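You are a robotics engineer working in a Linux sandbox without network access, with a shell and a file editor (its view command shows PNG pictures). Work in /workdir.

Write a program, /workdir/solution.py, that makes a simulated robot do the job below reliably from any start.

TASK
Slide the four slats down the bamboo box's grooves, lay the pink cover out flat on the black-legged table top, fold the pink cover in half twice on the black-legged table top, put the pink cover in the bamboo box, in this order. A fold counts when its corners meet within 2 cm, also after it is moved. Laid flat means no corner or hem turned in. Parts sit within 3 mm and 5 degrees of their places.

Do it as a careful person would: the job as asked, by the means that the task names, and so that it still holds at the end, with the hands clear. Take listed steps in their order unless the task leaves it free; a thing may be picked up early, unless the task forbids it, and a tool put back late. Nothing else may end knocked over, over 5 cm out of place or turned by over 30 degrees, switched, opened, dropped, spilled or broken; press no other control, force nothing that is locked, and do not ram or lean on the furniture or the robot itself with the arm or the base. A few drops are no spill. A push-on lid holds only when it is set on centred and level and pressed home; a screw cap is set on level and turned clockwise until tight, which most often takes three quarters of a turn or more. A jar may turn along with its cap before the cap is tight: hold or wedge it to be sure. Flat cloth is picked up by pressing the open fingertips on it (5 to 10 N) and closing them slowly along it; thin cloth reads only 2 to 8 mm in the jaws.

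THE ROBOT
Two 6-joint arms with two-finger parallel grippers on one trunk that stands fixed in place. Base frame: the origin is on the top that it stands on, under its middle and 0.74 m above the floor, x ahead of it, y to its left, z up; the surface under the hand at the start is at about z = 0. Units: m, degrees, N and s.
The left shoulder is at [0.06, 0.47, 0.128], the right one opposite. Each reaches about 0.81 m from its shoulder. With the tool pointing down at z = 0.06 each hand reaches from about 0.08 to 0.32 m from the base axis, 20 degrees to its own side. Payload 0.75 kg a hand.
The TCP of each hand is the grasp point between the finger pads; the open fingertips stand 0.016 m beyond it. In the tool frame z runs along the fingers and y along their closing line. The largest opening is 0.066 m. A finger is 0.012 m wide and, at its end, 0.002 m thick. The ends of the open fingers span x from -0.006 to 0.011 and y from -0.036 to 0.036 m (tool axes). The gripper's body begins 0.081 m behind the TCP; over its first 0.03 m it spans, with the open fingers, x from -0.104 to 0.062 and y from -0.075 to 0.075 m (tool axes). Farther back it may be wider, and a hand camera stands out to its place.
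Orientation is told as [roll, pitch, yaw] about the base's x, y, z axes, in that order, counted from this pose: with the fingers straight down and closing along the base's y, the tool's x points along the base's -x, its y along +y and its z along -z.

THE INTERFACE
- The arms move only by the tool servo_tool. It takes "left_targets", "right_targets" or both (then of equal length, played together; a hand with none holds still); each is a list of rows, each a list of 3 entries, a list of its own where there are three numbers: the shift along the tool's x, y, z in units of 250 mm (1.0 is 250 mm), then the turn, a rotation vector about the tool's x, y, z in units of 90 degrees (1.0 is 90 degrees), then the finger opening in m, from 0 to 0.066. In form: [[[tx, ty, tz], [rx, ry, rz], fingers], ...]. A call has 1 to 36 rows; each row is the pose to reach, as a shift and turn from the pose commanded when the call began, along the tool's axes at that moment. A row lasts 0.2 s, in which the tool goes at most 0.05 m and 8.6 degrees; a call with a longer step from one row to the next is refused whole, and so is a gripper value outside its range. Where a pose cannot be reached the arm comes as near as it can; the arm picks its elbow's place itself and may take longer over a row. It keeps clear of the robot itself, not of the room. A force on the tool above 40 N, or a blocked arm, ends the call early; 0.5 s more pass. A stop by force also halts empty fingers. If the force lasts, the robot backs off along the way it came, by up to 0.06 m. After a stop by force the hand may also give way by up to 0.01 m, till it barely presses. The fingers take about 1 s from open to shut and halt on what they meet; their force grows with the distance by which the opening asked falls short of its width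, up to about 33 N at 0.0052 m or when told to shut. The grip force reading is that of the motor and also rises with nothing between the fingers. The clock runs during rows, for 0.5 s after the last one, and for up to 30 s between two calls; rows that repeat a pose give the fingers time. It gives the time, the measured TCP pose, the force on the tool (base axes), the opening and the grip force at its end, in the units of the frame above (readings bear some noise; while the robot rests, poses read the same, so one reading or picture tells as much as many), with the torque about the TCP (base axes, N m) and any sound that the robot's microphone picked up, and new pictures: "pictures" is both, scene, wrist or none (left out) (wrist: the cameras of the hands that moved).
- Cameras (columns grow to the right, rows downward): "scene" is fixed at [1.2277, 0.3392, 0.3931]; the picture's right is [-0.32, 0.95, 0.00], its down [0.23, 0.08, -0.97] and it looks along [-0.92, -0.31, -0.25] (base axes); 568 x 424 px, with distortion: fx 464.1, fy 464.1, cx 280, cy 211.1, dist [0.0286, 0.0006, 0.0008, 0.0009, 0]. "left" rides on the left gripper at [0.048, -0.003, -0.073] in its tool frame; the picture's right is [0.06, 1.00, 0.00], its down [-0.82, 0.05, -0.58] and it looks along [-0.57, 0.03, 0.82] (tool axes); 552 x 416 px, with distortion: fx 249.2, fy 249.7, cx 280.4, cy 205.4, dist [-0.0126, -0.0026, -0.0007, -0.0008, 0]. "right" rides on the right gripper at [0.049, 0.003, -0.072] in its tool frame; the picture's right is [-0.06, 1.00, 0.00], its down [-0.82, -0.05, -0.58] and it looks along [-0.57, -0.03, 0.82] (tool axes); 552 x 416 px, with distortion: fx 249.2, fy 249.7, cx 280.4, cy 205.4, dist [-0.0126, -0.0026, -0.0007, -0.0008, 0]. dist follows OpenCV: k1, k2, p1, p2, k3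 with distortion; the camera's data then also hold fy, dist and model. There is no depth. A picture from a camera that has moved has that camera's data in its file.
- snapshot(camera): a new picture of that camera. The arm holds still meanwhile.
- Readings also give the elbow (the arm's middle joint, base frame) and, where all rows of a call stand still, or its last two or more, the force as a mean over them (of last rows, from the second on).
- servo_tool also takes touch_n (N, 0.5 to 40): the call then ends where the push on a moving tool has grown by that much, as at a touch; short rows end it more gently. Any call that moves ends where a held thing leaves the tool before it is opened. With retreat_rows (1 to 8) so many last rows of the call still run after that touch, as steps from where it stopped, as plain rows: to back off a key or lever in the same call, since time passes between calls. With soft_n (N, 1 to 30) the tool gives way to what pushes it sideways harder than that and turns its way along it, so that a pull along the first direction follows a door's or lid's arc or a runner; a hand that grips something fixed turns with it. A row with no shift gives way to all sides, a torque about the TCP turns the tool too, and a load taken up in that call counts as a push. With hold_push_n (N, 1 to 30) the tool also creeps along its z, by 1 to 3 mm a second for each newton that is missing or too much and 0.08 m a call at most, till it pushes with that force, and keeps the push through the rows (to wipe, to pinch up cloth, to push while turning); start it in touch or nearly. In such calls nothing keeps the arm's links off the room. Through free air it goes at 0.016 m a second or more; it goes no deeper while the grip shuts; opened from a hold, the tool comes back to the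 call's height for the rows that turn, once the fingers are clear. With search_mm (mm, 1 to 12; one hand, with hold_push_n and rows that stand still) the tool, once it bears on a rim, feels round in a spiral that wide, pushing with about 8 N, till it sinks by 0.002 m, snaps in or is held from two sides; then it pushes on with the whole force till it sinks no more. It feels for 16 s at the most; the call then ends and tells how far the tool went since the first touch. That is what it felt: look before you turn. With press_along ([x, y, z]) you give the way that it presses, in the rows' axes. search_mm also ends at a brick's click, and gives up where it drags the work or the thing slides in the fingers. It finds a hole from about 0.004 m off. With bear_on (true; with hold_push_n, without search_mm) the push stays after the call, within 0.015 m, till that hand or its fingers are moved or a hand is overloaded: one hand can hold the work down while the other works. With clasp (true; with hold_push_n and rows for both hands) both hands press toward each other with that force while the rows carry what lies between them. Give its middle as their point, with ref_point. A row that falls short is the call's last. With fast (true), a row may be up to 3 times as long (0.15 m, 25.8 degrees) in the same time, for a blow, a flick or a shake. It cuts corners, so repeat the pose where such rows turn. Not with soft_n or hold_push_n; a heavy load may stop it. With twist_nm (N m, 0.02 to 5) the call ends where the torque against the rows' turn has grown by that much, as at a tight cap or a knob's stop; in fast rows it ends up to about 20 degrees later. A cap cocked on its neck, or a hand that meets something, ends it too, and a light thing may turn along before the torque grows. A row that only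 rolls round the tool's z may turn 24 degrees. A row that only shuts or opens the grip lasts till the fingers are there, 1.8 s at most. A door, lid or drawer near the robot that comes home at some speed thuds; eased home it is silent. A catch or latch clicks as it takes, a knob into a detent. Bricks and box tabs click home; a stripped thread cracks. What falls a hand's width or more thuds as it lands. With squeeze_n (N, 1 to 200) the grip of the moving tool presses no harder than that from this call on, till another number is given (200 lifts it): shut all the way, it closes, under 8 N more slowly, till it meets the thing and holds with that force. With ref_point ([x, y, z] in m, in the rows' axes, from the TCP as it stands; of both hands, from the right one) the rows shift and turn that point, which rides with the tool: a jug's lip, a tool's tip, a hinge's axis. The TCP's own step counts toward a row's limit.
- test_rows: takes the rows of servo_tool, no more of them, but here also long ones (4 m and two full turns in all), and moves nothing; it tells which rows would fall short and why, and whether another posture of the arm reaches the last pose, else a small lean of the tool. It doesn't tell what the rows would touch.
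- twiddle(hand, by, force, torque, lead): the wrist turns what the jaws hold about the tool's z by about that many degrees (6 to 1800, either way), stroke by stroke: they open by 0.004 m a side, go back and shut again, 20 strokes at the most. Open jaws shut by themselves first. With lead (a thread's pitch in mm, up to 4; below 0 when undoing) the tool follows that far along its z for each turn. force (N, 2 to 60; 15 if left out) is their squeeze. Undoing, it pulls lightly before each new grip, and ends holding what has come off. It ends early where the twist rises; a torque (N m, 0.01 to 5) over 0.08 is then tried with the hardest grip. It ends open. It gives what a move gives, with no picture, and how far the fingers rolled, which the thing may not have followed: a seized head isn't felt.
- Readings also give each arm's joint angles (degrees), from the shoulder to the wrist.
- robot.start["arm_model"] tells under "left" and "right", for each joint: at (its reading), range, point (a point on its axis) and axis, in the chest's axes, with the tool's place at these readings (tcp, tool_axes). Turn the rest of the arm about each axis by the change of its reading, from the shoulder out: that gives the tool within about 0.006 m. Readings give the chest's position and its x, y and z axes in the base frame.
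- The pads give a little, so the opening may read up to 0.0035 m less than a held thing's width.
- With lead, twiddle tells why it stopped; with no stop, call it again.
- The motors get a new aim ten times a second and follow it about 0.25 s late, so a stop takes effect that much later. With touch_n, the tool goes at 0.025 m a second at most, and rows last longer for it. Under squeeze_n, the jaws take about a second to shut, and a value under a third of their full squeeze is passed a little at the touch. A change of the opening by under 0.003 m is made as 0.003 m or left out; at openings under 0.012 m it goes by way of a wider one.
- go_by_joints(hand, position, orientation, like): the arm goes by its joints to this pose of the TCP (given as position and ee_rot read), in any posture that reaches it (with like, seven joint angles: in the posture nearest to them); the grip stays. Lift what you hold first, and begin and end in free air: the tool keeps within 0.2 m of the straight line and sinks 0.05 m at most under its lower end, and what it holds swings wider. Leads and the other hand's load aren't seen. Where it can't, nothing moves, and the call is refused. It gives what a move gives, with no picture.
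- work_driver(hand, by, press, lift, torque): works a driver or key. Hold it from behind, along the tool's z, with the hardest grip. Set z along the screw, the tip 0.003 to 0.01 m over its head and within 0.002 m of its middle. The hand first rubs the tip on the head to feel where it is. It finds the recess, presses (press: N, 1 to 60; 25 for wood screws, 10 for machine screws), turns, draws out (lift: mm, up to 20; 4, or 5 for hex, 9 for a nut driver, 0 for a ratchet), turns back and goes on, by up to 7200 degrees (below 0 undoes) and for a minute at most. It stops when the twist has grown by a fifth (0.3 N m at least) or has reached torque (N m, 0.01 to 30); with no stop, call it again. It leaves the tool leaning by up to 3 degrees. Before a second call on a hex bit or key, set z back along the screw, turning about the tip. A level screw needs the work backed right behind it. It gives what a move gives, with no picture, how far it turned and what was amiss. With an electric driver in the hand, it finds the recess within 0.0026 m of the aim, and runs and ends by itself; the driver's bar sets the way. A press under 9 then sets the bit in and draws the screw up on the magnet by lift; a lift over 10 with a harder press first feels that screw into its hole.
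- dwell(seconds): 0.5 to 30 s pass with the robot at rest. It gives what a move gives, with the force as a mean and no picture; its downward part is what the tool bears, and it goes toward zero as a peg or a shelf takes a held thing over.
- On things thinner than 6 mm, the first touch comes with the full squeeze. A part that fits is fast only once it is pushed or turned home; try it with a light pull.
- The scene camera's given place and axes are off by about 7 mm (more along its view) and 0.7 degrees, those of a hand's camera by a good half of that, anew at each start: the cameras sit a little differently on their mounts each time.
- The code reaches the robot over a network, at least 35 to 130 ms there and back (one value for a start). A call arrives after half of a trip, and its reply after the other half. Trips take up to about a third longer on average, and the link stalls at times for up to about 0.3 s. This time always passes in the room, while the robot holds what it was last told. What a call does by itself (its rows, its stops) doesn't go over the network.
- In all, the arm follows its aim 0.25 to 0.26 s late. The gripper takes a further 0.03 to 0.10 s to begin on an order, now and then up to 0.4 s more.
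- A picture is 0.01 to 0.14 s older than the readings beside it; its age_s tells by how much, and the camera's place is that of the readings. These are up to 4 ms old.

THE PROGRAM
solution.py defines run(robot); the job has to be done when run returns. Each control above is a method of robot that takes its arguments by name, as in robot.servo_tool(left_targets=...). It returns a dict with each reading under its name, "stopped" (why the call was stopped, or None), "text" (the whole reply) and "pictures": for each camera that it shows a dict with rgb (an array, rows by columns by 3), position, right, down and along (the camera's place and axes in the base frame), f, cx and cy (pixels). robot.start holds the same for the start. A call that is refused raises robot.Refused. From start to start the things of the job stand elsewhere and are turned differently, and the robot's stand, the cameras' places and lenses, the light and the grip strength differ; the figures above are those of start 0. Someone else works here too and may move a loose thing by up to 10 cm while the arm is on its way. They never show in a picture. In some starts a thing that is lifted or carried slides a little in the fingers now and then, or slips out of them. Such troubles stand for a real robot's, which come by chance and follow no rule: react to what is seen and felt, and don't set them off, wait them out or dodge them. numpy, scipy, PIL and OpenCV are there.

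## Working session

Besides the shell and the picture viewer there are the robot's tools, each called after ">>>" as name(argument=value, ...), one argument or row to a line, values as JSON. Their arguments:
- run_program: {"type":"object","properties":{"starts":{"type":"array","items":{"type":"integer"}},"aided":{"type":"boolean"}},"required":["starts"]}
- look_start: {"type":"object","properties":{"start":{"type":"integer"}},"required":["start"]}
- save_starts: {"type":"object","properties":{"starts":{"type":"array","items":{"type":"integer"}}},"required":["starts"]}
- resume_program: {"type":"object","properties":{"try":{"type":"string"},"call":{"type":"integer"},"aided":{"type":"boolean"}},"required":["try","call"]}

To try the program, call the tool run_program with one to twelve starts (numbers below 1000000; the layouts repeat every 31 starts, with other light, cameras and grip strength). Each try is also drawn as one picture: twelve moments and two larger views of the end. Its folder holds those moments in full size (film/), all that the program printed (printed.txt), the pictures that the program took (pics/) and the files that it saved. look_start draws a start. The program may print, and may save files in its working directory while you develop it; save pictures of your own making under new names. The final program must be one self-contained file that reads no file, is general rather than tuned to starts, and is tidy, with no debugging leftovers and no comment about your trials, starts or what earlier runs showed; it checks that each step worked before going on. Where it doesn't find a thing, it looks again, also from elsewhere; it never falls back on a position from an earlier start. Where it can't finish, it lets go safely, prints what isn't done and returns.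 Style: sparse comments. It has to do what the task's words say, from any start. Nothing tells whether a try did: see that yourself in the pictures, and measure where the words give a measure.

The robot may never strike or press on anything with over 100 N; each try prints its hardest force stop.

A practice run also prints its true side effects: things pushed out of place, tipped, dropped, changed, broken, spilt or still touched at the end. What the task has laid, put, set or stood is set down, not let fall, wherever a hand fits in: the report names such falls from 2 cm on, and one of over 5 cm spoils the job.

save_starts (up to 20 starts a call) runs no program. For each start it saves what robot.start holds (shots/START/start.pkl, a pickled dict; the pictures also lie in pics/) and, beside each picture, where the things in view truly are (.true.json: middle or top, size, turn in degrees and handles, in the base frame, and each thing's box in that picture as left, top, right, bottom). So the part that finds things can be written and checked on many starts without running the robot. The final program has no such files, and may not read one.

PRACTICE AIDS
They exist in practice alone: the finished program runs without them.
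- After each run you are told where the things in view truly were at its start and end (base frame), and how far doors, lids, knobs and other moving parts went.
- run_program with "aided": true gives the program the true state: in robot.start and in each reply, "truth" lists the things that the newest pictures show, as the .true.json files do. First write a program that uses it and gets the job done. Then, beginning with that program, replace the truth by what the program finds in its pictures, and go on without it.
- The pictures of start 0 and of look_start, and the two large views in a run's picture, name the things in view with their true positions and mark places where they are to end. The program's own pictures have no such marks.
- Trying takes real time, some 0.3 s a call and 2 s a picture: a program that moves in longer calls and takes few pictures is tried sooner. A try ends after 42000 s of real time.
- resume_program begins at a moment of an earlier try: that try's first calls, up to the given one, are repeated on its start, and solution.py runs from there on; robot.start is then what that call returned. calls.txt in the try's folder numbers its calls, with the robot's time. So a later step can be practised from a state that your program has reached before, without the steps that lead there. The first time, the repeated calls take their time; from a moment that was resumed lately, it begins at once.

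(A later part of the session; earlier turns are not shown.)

>>> run_program(
  starts=[145,146,147,148,149,150,151,152,153,154,155,156],
  aided=false,
)

```text
start 145: the program ran to its end; ended at 658 s after 349 calls; force stops 0; side effects: none; picture: runs/083_start145/film.png
truly, at the start (base frame, m): side slat middle [0.279, 0.357, 0.034], turned 9.0 degrees; side slat middle [0.286, 0.308, 0.034], turned 9.0 degrees; side slat middle [0.294, 0.259, 0.034], turned 9.0 degrees; side slat middle [0.302, 0.209, 0.034], turned 9.0 degrees; pink cover middle [0.355, -0.059, 0.021], its own corners [[0.281, 0.054, 0.04], [0.318, -0.106, 0.003], [0.369, -0.193, 0.003], [0.449, 0.079, 0.01]], 32% lying open; black-legged table top top [0.29, -0.05, 0.0], turned -90.0 degrees; bamboo box top [0.305, -0.4, 0.009], turned 0.0 degrees; slat insert middle [0.29, 0.283, 0.012], turned -81.0 degrees; bamboo box middle [0.305, -0.4, 0.031], turned -90.0 degrees; yellow t-shirt middle [0.594, -0.5, 0.035], its own corners (two of the hem, then the upper outer ends) [[0.513, -0.495, 0.002], [0.589, -0.477, 0.001], [0.61, -0.598, 0.001], [0.533, -0.427, 0.003]], the middle of its top edge [0.686, -0.552, 0.002], 17% lying open
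truly, at the end (base frame, m): side slat middle [0.318, -0.273, 0.035], turned -179.0 degrees; side slat middle [0.195, -0.401, 0.035], turned -89.0 degrees; side slat middle [0.446, -0.396, 0.035], turned -89.0 degrees; side slat middle [0.324, -0.523, 0.035], turned -179.0 degrees; pink cover middle [0.325, -0.397, 0.022], its own corners [[0.241, -0.48, 0.012], [0.238, -0.483, 0.03], [0.226, -0.476, 0.024], [0.232, -0.488, 0.02]], 26% lying open; black-legged table top top [0.29, -0.05, 0.0], turned -90.0 degrees; bamboo box top [0.32, -0.398, 0.009], turned 1.0 degrees; bamboo box middle [0.32, -0.398, 0.031], turned -89.0 degrees; slat insert middle [0.291, 0.296, 0.012], turned -81.0 degrees; yellow t-shirt middle [0.594, -0.5, 0.035], its own corners (two of the hem, then the upper outer ends) [[0.513, -0.495, 0.002], [0.589, -0.477, 0.001], [0.61, -0.598, 0.001], [0.533, -0.427, 0.003]], the middle of its top edge [0.686, -0.552, 0.002], 17% lying open

start 146: the program ran to its end; ended at 745 s after 359 calls; force stops 0; side effects: none; picture: runs/083_start146/film.png
truly, at the start (base frame, m): side slat middle [0.307, 0.339, 0.034], turned 8.0 degrees; side slat middle [0.314, 0.29, 0.034], turned 8.0 degrees; side slat middle [0.321, 0.24, 0.034], turned 8.0 degrees; side slat middle [0.329, 0.191, 0.034], turned 8.0 degrees; pink cover middle [0.355, -0.059, 0.021], its own corners [[0.281, 0.054, 0.04], [0.318, -0.106, 0.003], [0.369, -0.193, 0.003], [0.449, 0.079, 0.01]], 32% lying open; bamboo box top [0.305, -0.4, 0.009], turned 0.0 degrees; bamboo box middle [0.305, -0.4, 0.031], turned -90.0 degrees; slat insert middle [0.318, 0.265, 0.012], turned -82.0 degrees; yellow t-shirt middle [0.594, -0.5, 0.035], its own corners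 (two of the hem, then the upper outer ends) [[0.513, -0.495, 0.002], [0.589, -0.477, 0.001], [0.61, -0.598, 0.001], [0.533, -0.427, 0.003]], the middle of its top edge [0.686, -0.552, 0.002], 17% lying open
truly, at the end (base frame, m): side slat middle [0.315, -0.277, 0.035], turned -179.0 degrees; side slat middle [0.443, -0.399, 0.035], turned -89.0 degrees; side slat middle [0.193, -0.405, 0.035], turned -89.0 degrees; side slat middle [0.322, -0.527, 0.035], turned -179.0 degrees; pink cover middle [0.319, -0.406, 0.021], its own corners [[0.235, -0.502, 0.013], [0.235, -0.493, 0.03], [0.222, -0.487, 0.022], [0.224, -0.496, 0.017]], 27% lying open; black-legged table top top [0.29, -0.05, 0.0], turned -90.0 degrees; bamboo box top [0.318, -0.402, 0.009], turned 1.0 degrees; bamboo box middle [0.318, -0.402, 0.031], turned -89.0 degrees; slat insert middle [0.318, 0.296, 0.012], turned -82.0 degrees; yellow t-shirt middle [0.594, -0.5, 0.035], its own corners (two of the hem, then the upper outer ends) [[0.513, -0.495, 0.002], [0.589, -0.477, 0.001], [0.61, -0.598, 0.001], [0.533, -0.427, 0.003]], the middle of its top edge [0.686, -0.552, 0.002], 17% lying open

start 147: the program ran to its end; ended at 718 s after 362 calls; force stops 0; side effects: none; picture: runs/083_start147/film.png
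truly, at the start (base frame, m): side slat middle [0.312, 0.347, 0.034], turned 9.0 degrees; side slat middle [0.32, 0.297, 0.034], turned 9.0 degrees; side slat middle [0.328, 0.248, 0.034], turned 9.0 degrees; side slat middle [0.337, 0.199, 0.034], turned 9.0 degrees; pink cover middle [0.355, -0.059, 0.021], its own corners [[0.281, 0.054, 0.04], [0.318, -0.106, 0.003], [0.369, -0.193, 0.003], [0.449, 0.079, 0.01]], 32% lying open; black-legged table top top [0.29, -0.05, 0.0], turned -90.0 degrees; bamboo box top [0.305, -0.4, 0.009], turned 0.0 degrees; bamboo box middle [0.305, -0.4, 0.031], turned -90.0 degrees; yellow t-shirt middle [0.594, -0.5, 0.035], its own corners (two of the hem, then the upper outer ends) [[0.513, -0.495, 0.002], [0.589, -0.477, 0.001], [0.61, -0.598, 0.001], [0.533, -0.427, 0.003]], the middle of its top edge [0.686, -0.552, 0.002], 17% lying open; slat insert middle [0.324, 0.273, 0.012], turned -81.0 degrees
truly, at the end (base frame, m): side slat middle [0.319, -0.277, 0.035], turned -179.0 degrees; side slat middle [0.446, -0.399, 0.035], turned -89.0 degrees; side slat middle [0.196, -0.404, 0.035], turned -89.0 degrees; side slat middle [0.324, -0.527, 0.035], turned -179.0 degrees; pink cover middle [0.321, -0.399, 0.021], its own corners [[0.243, -0.486, 0.012], [0.237, -0.493, 0.028], [0.227, -0.489, 0.02], [0.231, -0.489, 0.015]], 26% lying open; black-legged table top top [0.29, -0.05, 0.0], turned -90.0 degrees; bamboo box top [0.321, -0.402, 0.009], turned 1.0 degrees; bamboo box middle [0.321, -0.402, 0.031], turned -89.0 degrees; slat insert middle [0.325, 0.294, 0.012], turned -81.0 degrees; yellow t-shirt middle [0.594, -0.5, 0.035], its own corners (two of the hem, then the upper outer ends) [[0.513, -0.495, 0.002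], [0.589, -0.477, 0.001], [0.61, -0.598, 0.001], [0.533, -0.427, 0.003]], the middle of its top edge [0.686, -0.552, 0.002], 17% lying open

start 148: the program ran to its end; ended at 658 s after 328 calls; force stops 0; side effects: none; picture: runs/083_start148/film.png
truly, at the start (base frame, m): side slat middle [0.321, 0.336, 0.034], turned 6.0 degrees; side slat middle [0.325, 0.286, 0.034], turned 6.0 degrees; side slat middle [0.33, 0.237, 0.034], turned 6.0 degrees; side slat middle [0.335, 0.187, 0.034], turned 6.0 degrees; pink cover middle [0.355, -0.059, 0.021], its own corners [[0.281, 0.054, 0.04], [0.318, -0.106, 0.003], [0.369, -0.193, 0.003], [0.449, 0.079, 0.01]], 32% lying open; bamboo box top [0.305, -0.4, 0.009], turned 0.0 degrees; slat insert middle [0.328, 0.262, 0.012], turned -84.0 degrees; bamboo box middle [0.305, -0.4, 0.031], turned -90.0 degrees; yellow t-shirt middle [0.594, -0.5, 0.035], its own corners (two of the hem, then the upper outer ends) [[0.513, -0.495, 0.002], [0.589, -0.477, 0.001], [0.61, -0.598, 0.001], [0.533, -0.427, 0.003]], the middle of its top edge [0.686, -0.552, 0.002], 17% lying open
truly, at the end (base frame, m): side slat middle [0.323, -0.275, 0.035], turned -179.0 degrees; side slat middle [0.449, -0.397, 0.035], turned -89.0 degrees; side slat middle [0.2, -0.403, 0.035], turned -89.0 degrees; side slat middle [0.328, -0.525, 0.035], turned -179.0 degrees; pink cover middle [0.322, -0.396, 0.023], its own corners [[0.239, -0.485, 0.012], [0.237, -0.485, 0.03], [0.226, -0.479, 0.024], [0.23, -0.484, 0.021]], 25% lying open; black-legged table top top [0.29, -0.05, 0.0], turned -90.0 degrees; bamboo box top [0.325, -0.4, 0.009], turned 1.0 degrees; bamboo box middle [0.325, -0.4, 0.031],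 turned -89.0 degrees; slat insert middle [0.327, 0.29, 0.012], turned -85.0 degrees; yellow t-shirt middle [0.594, -0.5, 0.035], its own corners (two of the hem, then the upper outer ends) [[0.513, -0.495, 0.002], [0.589, -0.477, 0.001], [0.61, -0.598, 0.001], [0.533, -0.427, 0.003]], the middle of its top edge [0.686, -0.552, 0.002], 17% lying open

start 149: the program ran to its end; ended at 702 s after 355 calls; force stops 0; side effects: none; picture: runs/083_start149/film.png
truly, at the start (base frame, m): side slat middle [0.335, 0.343, 0.034], turned 15.0 degrees; side slat middle [0.348, 0.295, 0.034], turned 15.0 degrees; side slat middle [0.361, 0.246, 0.034], turned 15.0 degrees; side slat middle [0.374, 0.198, 0.034], turned 15.0 degrees; pink cover middle [0.355, -0.059, 0.021], its own corners [[0.281, 0.054, 0.04], [0.318, -0.106, 0.003], [0.369, -0.193, 0.003], [0.449, 0.079, 0.01]], 32% lying open; bamboo box top [0.305, -0.4, 0.009], turned 0.0 degrees; slat insert middle [0.355, 0.27, 0.012], turned -75.0 degrees; bamboo box middle [0.305, -0.4, 0.031], turned -90.0 degrees; yellow t-shirt middle [0.594, -0.5, 0.035], its own corners (two of the hem, then the upper outer ends) [[0.513, -0.495, 0.002], [0.589, -0.477, 0.001], [0.61, -0.598, 0.001], [0.533, -0.427, 0.003]], the middle of its top edge [0.686, -0.552, 0.002], 17% lying open
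truly, at the end (base frame, m): side slat middle [0.315, -0.279, 0.035], turned -179.0 degrees; side slat middle [0.192, -0.406, 0.035], turned -89.0 degrees; side slat middle [0.442, -0.401, 0.035], turned -89.0 degrees; side slat middle [0.32, -0.529, 0.035], turned -179.0 degrees; pink cover middle [0.319, -0.407, 0.021], its own corners [[0.218, -0.491, 0.014], [0.221, -0.488, 0.021], [0.231, -0.492, 0.03], [0.234, -0.493, 0.012]], 26% lying open; black-legged table top top [0.29, -0.05, 0.0], turned -90.0 degrees; bamboo box top [0.317, -0.404, 0.009], turned 1.0 degrees; bamboo box middle [0.317, -0.404, 0.031], turned -89.0 degrees; slat insert middle [0.352, 0.302, 0.012], turned -75.0 degrees; yellow t-shirt middle [0.594, -0.5, 0.035], its own corners (two of the hem, then the upper outer ends) [[0.513, -0.495, 0.002], [0.589, -0.477, 0.001], [0.61, -0.598, 0.001], [0.533, -0.427, 0.003]], the middle of its top edge [0.686, -0.552, 0.002], 17% lying open

start 150: the program ran to its end; ended at 689 s after 356 calls; force stops 0; side effects: none; picture: runs/083_start150/film.png
truly, at the start (base frame, m): side slat middle [0.308, 0.355, 0.034], turned 11.0 degrees; side slat middle [0.317, 0.306, 0.034], turned 11.0 degrees; side slat middle [0.327, 0.257, 0.034], turned 11.0 degrees; side slat middle [0.337, 0.208, 0.034], turned 11.0 degrees; pink cover middle [0.355, -0.059, 0.021], its own corners [[0.281, 0.054, 0.04], [0.318, -0.106, 0.003], [0.369, -0.193, 0.003], [0.449, 0.079, 0.01]], 32% lying open; bamboo box top [0.305, -0.4, 0.009], turned 0.0 degrees; bamboo box middle [0.305, -0.4, 0.031], turned -90.0 degrees; slat insert middle [0.322, 0.282, 0.012], turned -79.0 degrees; yellow t-shirt middle [0.594, -0.5, 0.035],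 its own corners (two of the hem, then the upper outer ends) [[0.513, -0.495, 0.002], [0.589, -0.477, 0.001], [0.61, -0.598, 0.001], [0.533, -0.427, 0.003]], the middle of its top edge [0.686, -0.552, 0.002], 17% lying open
truly, at the end (base frame, m): side slat middle [0.321, -0.276, 0.035], turned -179.0 degrees; side slat middle [0.198, -0.403, 0.035], turned -89.0 degrees; side slat middle [0.447, -0.399, 0.035], turned -89.0 degrees; side slat middle [0.325, -0.526, 0.035], turned -179.0 degrees; pink cover middle [0.315, -0.399, 0.022], its own corners [[0.232, -0.488, 0.012], [0.235, -0.495, 0.027], [0.229, -0.488, 0.024], [0.227, -0.492, 0.019]], 26% lying open; black-legged table top top [0.29, -0.05, 0.0], turned -90.0 degrees; bamboo box top [0.323, -0.401, 0.009], turned 1.0 degrees; bamboo box middle [0.323, -0.401, 0.031], turned -89.0 degrees; slat insert middle [0.321, 0.297, 0.012], turned -79.0 degrees; yellow t-shirt middle [0.594, -0.5, 0.035], its own corners (two of the hem, then the upper outer ends) [[0.513, -0.495, 0.002], [0.589, -0.477, 0.001], [0.61, -0.598, 0.001], [0.533, -0.427, 0.003]], the middle of its top edge [0.686, -0.552, 0.002], 17% lying open

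start 151: the program ran to its end; ended at 1349 s after 643 calls; force stops 0; side effects: none; picture: runs/083_start151/film.png
truly, at the start (base frame, m): side slat middle [0.3, 0.353, 0.034], turned -7.0 degrees; side slat middle [0.294, 0.304, 0.034], turned -7.0 degrees; side slat middle [0.288, 0.254, 0.034], turned -7.0 degrees; side slat middle [0.282, 0.205, 0.034], turned -7.0 degrees; pink cover middle [0.355, -0.059, 0.021], its own corners [[0.281, 0.054, 0.04], [0.318, -0.106, 0.003], [0.369, -0.193, 0.003], [0.449, 0.079, 0.01]], 32% lying open; bamboo box top [0.305, -0.4, 0.009], turned 0.0 degrees; bamboo box middle [0.305, -0.4, 0.031], turned -90.0 degrees; slat insert middle [0.291, 0.279, 0.012], turned -97.0 degrees; yellow t-shirt middle [0.594, -0.5, 0.035], its own corners (two of the hem, then the upper outer ends) [[0.513, -0.495, 0.002], [0.589, -0.477, 0.001], [0.61, -0.598, 0.001], [0.533, -0.427, 0.003]], the middle of its top edge [0.686, -0.552, 0.002], 17% lying open
truly, at the end (base frame, m): side slat middle [0.319, -0.271, 0.035], turned -179.0 degrees; side slat middle [0.446, -0.394, 0.035], turned -89.0 degrees; side slat middle [0.196, -0.398, 0.035], turned -89.0 degrees; side slat middle [0.324, -0.521, 0.035], turned -179.0 degrees; pink cover middle [0.32, -0.399, 0.021], its own corners [[0.224, -0.482, 0.014], [0.227, -0.489, 0.019], [0.229, -0.488, 0.029], [0.235, -0.482, 0.012]], 26% lying open; black-legged table top top [0.29, -0.05, 0.0], turned -90.0 degrees; bamboo box top [0.321, -0.396, 0.009], turned 1.0 degrees; bamboo box middle [0.321, -0.396, 0.031], turned -89.0 degrees; slat insert middle [0.293, 0.298, 0.012], turned -96.0 degrees; yellow t-shirt middle [0.594, -0.5, 0.035], its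 own corners (two of the hem, then the upper outer ends) [[0.513, -0.495, 0.002], [0.589, -0.477, 0.001], [0.61, -0.598, 0.001], [0.533, -0.427, 0.003]], the middle of its top edge [0.686, -0.552, 0.002], 17% lying open

start 152: the program ran to its end; ended at 2135 s after 980 calls; force stops 0; side effects: none; picture: runs/083_start152/film.png
truly, at the start (base frame, m): side slat middle [0.323, 0.357, 0.034], turned 1.0 degrees; side slat middle [0.324, 0.307, 0.034], turned 1.0 degrees; side slat middle [0.325, 0.257, 0.034], turned 1.0 degrees; side slat middle [0.326, 0.207, 0.034], turned 1.0 degrees; pink cover middle [0.355, -0.059, 0.021], its own corners [[0.281, 0.054, 0.04], [0.318, -0.106, 0.003], [0.369, -0.193, 0.003], [0.449, 0.079, 0.01]], 32% lying open; bamboo box top [0.305, -0.4, 0.009], turned 0.0 degrees; slat insert middle [0.324, 0.282, 0.012], turned -89.0 degrees; bamboo box middle [0.305, -0.4, 0.031], turned -90.0 degrees; yellow t-shirt middle [0.594, -0.5, 0.035], its own corners (two of the hem, then the upper outer ends) [[0.513, -0.495, 0.002], [0.589, -0.477, 0.001], [0.61, -0.598, 0.001], [0.533, -0.427, 0.003]], the middle of its top edge [0.686, -0.552, 0.002], 17% lying open
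truly, at the end (base frame, m): side slat middle [0.323, -0.276, 0.035], turned -179.0 degrees; side slat middle [0.451, -0.398, 0.035], turned -89.0 degrees; side slat middle [0.201, -0.404, 0.035], turned -89.0 degrees; side slat middle [0.329, -0.525, 0.035], turned -179.0 degrees; pink cover middle [0.329, -0.396, 0.021], its own corners [[0.236, -0.476, 0.029], [0.234, -0.477, 0.023], [0.231, -0.472, 0.019], [0.237, -0.495, 0.012]], 27% lying open; black-legged table top top [0.29, -0.05, 0.0], turned -90.0 degrees; bamboo box top [0.325, -0.401, 0.009], turned 1.0 degrees; bamboo box middle [0.325, -0.401, 0.031], turned -89.0 degrees; slat insert middle [0.324, 0.283, 0.012], turned -89.0 degrees; yellow t-shirt middle [0.594, -0.5, 0.035], its own corners (two of the hem, then the upper outer ends) [[0.513, -0.495, 0.002], [0.589, -0.477, 0.001], [0.61, -0.598, 0.001], [0.533, -0.427, 0.003]], the middle of its top edge [0.686, -0.552, 0.002], 17% lying open

start 153: the program ran to its end; ended at 661 s after 341 calls; force stops 0; side effects: none; picture: runs/083_start153/film.png
truly, at the start (base frame, m): side slat middle [0.357, 0.356, 0.034], turned 3.0 degrees; side slat middle [0.36, 0.306, 0.034], turned 3.0 degrees; side slat middle [0.363, 0.256, 0.034], turned 3.0 degrees; side slat middle [0.365, 0.206, 0.034], turned 3.0 degrees; pink cover middle [0.355, -0.059, 0.021], its own corners [[0.281, 0.054, 0.04], [0.318, -0.106, 0.003], [0.369, -0.193, 0.003], [0.449, 0.079, 0.01]], 32% lying open; black-legged table top top [0.29, -0.05, 0.0], turned -90.0 degrees; bamboo box top [0.305, -0.4, 0.009], turned 0.0 degrees; slat insert middle [0.361, 0.281, 0.012], turned -87.0 degrees; bamboo box middle [0.305, -0.4, 0.031],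 turned -90.0 degrees; yellow t-shirt middle [0.594, -0.5, 0.035], its own corners (two of the hem, then the upper outer ends) [[0.513, -0.495, 0.002], [0.589, -0.477, 0.001], [0.61, -0.598, 0.001], [0.533, -0.427, 0.003]], the middle of its top edge [0.686, -0.552, 0.002], 17% lying open
truly, at the end (base frame, m): side slat middle [0.317, -0.274, 0.035], turned -178.0 degrees; side slat middle [0.445, -0.395, 0.035], turned -88.0 degrees; side slat middle [0.195, -0.403, 0.035], turned -88.0 degrees; side slat middle [0.324, -0.524, 0.035], turned -179.0 degrees; pink cover middle [0.317, -0.395, 0.021], its own corners [[0.23, -0.487, 0.019], [0.228, -0.487, 0.025], [0.229, -0.49, 0.03], [0.237, -0.488, 0.012]], 26% lying open; black-legged table top top [0.29, -0.05, 0.0], turned -90.0 degrees; bamboo box top [0.32, -0.399, 0.009], turned 2.0 degrees; bamboo box middle [0.32, -0.399, 0.031], turned -88.0 degrees; slat insert middle [0.361, 0.283, 0.012], turned -87.0 degrees; yellow t-shirt middle [0.594, -0.5, 0.035], its own corners (two of the hem, then the upper outer ends) [[0.513, -0.495, 0.002], [0.589, -0.477, 0.001], [0.61, -0.598, 0.001], [0.533, -0.427, 0.003]], the middle of its top edge [0.686, -0.552, 0.002], 17% lying open

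start 154: the program ran to its end; ended at 662 s after 335 calls; force stops 0; side effects: none; picture: runs/083_start154/film.png
truly, at the start (base frame, m): side slat middle [0.307, 0.341, 0.034], turned 20.0 degrees; side slat middle [0.325, 0.295, 0.034], turned 20.0 degrees; side slat middle [0.342, 0.248, 0.034], turned 20.0 degrees; side slat middle [0.359, 0.201, 0.034], turned 20.0 degrees; pink cover middle [0.355, -0.059, 0.021], its own corners [[0.281, 0.054, 0.04], [0.318, -0.106, 0.003], [0.369, -0.193, 0.003], [0.449, 0.079, 0.01]], 32% lying open; black-legged table top top [0.29, -0.05, 0.0], turned -90.0 degrees; bamboo box top [0.305, -0.4, 0.009], turned 0.0 degrees; slat insert middle [0.333, 0.271, 0.012], turned -70.0 degrees; bamboo box middle [0.305, -0.4, 0.031], turned -90.0 degrees; yellow t-shirt middle [0.594, -0.5, 0.035], its own corners (two of the hem, then the upper outer ends) [[0.513, -0.495, 0.002], [0.589, -0.477, 0.001], [0.61, -0.598, 0.001], [0.533, -0.427, 0.003]], the middle of its top edge [0.686, -0.552, 0.002], 17% lying open
truly, at the end (base frame, m): side slat middle [0.317, -0.272, 0.035], turned -179.0 degrees; side slat middle [0.444, -0.394, 0.035], turned -89.0 degrees; side slat middle [0.194, -0.397, 0.035], turned -89.0 degrees; side slat middle [0.32, -0.521, 0.035], turned -179.0 degrees; pink cover middle [0.318, -0.395, 0.022], its own corners [[0.235, -0.484, 0.012], [0.239, -0.49, 0.03], [0.226, -0.486, 0.023], [0.228, -0.483, 0.018]], 25% lying open; black-legged table top top [0.29, -0.05, 0.0], turned -90.0 degrees; bamboo box top [0.318, -0.396, 0.009], turned 1.0 degrees; bamboo box middle [0.318, -0.396, 0.031], turned -89.0 degrees; slat insert middle [0.33, 0.303, 0.012],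 turned -70.0 degrees; yellow t-shirt middle [0.594, -0.5, 0.035], its own corners (two of the hem, then the upper outer ends) [[0.513, -0.495, 0.002], [0.589, -0.477, 0.001], [0.61, -0.598, 0.001], [0.533, -0.427, 0.003]], the middle of its top edge [0.686, -0.552, 0.002], 17% lying open

start 155: the program ran to its end; ended at 889 s after 431 calls; force stops 0; side effects: none; picture: runs/083_start155/film.png
truly, at the start (base frame, m): side slat middle [0.304, 0.346, 0.034], turned -12.0 degrees; side slat middle [0.293, 0.298, 0.034], turned -12.0 degrees; side slat middle [0.282, 0.249, 0.034], turned -12.0 degrees; side slat middle [0.271, 0.2, 0.034], turned -12.0 degrees; pink cover middle [0.355, -0.059, 0.021], its own corners [[0.281, 0.054, 0.04], [0.318, -0.106, 0.003], [0.369, -0.193, 0.003], [0.449, 0.079, 0.01]], 32% lying open; bamboo box top [0.305, -0.4, 0.009], turned 0.0 degrees; bamboo box middle [0.305, -0.4, 0.031], turned -90.0 degrees; slat insert middle [0.288, 0.273, 0.012], turned -102.0 degrees; yellow t-shirt middle [0.594, -0.5, 0.035], its own corners (two of the hem, then the upper outer ends) [[0.513, -0.495, 0.002], [0.589, -0.477, 0.001], [0.61, -0.598, 0.001], [0.533, -0.427, 0.003]], the middle of its top edge [0.686, -0.552, 0.002], 17% lying open
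truly, at the end (base frame, m): side slat middle [0.318, -0.274, 0.035], turned -179.0 degrees; side slat middle [0.446, -0.396, 0.035], turned -89.0 degrees; side slat middle [0.196, -0.402, 0.035], turned -89.0 degrees; side slat middle [0.324, -0.524, 0.035], turned -179.0 degrees; pink cover middle [0.317, -0.399, 0.022], its own corners [[0.223, -0.486, 0.012], [0.221, -0.486, 0.018], [0.226, -0.483, 0.024], [0.233, -0.486, 0.03]], 25% lying open; black-legged table top top [0.29, -0.05, 0.0], turned -90.0 degrees; bamboo box top [0.321, -0.399, 0.009], turned 1.0 degrees; bamboo box middle [0.321, -0.399, 0.031], turned -89.0 degrees; slat insert middle [0.289, 0.302, 0.012], turned -103.0 degrees; yellow t-shirt middle [0.594, -0.5, 0.035], its own corners (two of the hem, then the upper outer ends) [[0.513, -0.495, 0.002], [0.589, -0.477, 0.001], [0.61, -0.598, 0.001], [0.533, -0.427, 0.003]], the middle of its top edge [0.686, -0.552, 0.002], 17% lying open

start 156: the program ran to its end; ended at 1019 s after 481 calls; force stops 0; side effects: none; picture: runs/083_start156/film.png
truly, at the start (base frame, m): side slat middle [0.386, 0.354, 0.034], turned -4.0 degrees; side slat middle [0.383, 0.304, 0.034], turned -4.0 degrees; side slat middle [0.379, 0.254, 0.034], turned -4.0 degrees; side slat middle [0.376, 0.204, 0.034], turned -4.0 degrees; pink cover middle [0.355, -0.059, 0.021], its own corners [[0.281, 0.054, 0.04], [0.318, -0.106, 0.003], [0.369, -0.193, 0.003], [0.449, 0.079, 0.01]], 32% lying open; black-legged table top top [0.29, -0.05, 0.0], turned -90.0 degrees; bamboo box top [0.305, -0.4, 0.009], turned 0.0 degrees; slat insert middle [0.381, 0.279, 0.012], turned -94.0 degrees; bamboo box middle [0.305, -0.4, 0.031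], turned -90.0 degrees; yellow t-shirt middle [0.594, -0.5, 0.035], its own corners (two of the hem, then the upper outer ends) [[0.513, -0.495, 0.002], [0.589, -0.477, 0.001], [0.61, -0.598, 0.001], [0.533, -0.427, 0.003]], the middle of its top edge [0.686, -0.552, 0.002], 17% lying open
truly, at the end (base frame, m): side slat middle [0.318, -0.275, 0.035], turned -178.0 degrees; side slat middle [0.198, -0.404, 0.035], turned -88.0 degrees; side slat middle [0.448, -0.395, 0.035], turned -88.0 degrees; side slat middle [0.327, -0.524, 0.035], turned -178.0 degrees; pink cover middle [0.323, -0.4, 0.021], its own corners [[0.232, -0.492, 0.015], [0.228, -0.488, 0.02], [0.235, -0.49, 0.029], [0.243, -0.487, 0.012]], 25% lying open; black-legged table top top [0.29, -0.05, 0.0], turned -90.0 degrees; bamboo box top [0.323, -0.399, 0.009], turned 2.0 degrees; bamboo box middle [0.323, -0.399, 0.031], turned -88.0 degrees; slat insert middle [0.381, 0.279, 0.012], turned -94.0 degrees; yellow t-shirt middle [0.594, -0.5, 0.035], its own corners (two of the hem, then the upper outer ends) [[0.513, -0.495, 0.002], [0.589, -0.477, 0.001], [0.61, -0.598, 0.001], [0.533, -0.427, 0.003]], the middle of its top edge [0.686, -0.552, 0.002], 17% lying open
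```

```bash
cd /workdir && cmp solution.py old/final_v3.py && wc -l solution.py src/*.py && ls runs | tail -30 && for d in runs/083_*; do echo "== $d"; cat $d/printed.txt | head -20; done
```

```text
  1757 solution.py
   107 src/10_geom.py
   210 src/20_robot.py
   329 src/30_vision.py
   110 src/35_survey.py
    66 src/38_stray.py
   411 src/40_slats.py
   137 src/50_sight.py
   419 src/60_cloth.py
    18 src/90_main.py
  3564 total
081_start4
081_start5
081_start6
081_start7
081_start8
081_start9
082_start133
082_start134
082_start135
082_start136
082_start137
082_start138
082_start139
082_start140
082_start141
082_start142
082_start143
082_start144
083_start145
083_start146
083_start147
083_start148
083_start149
083_start150
083_start151
083_start152
083_start153
083_start154
083_start155
083_start156
== runs/083_start145
== runs/083_start146
== runs/083_start147
== runs/083_start148
== runs/083_start149
== runs/083_start150
== runs/083_start151
== runs/083_start152
== runs/083_start153
== runs/083_start154
== runs/083_start155
== runs/083_start156
```

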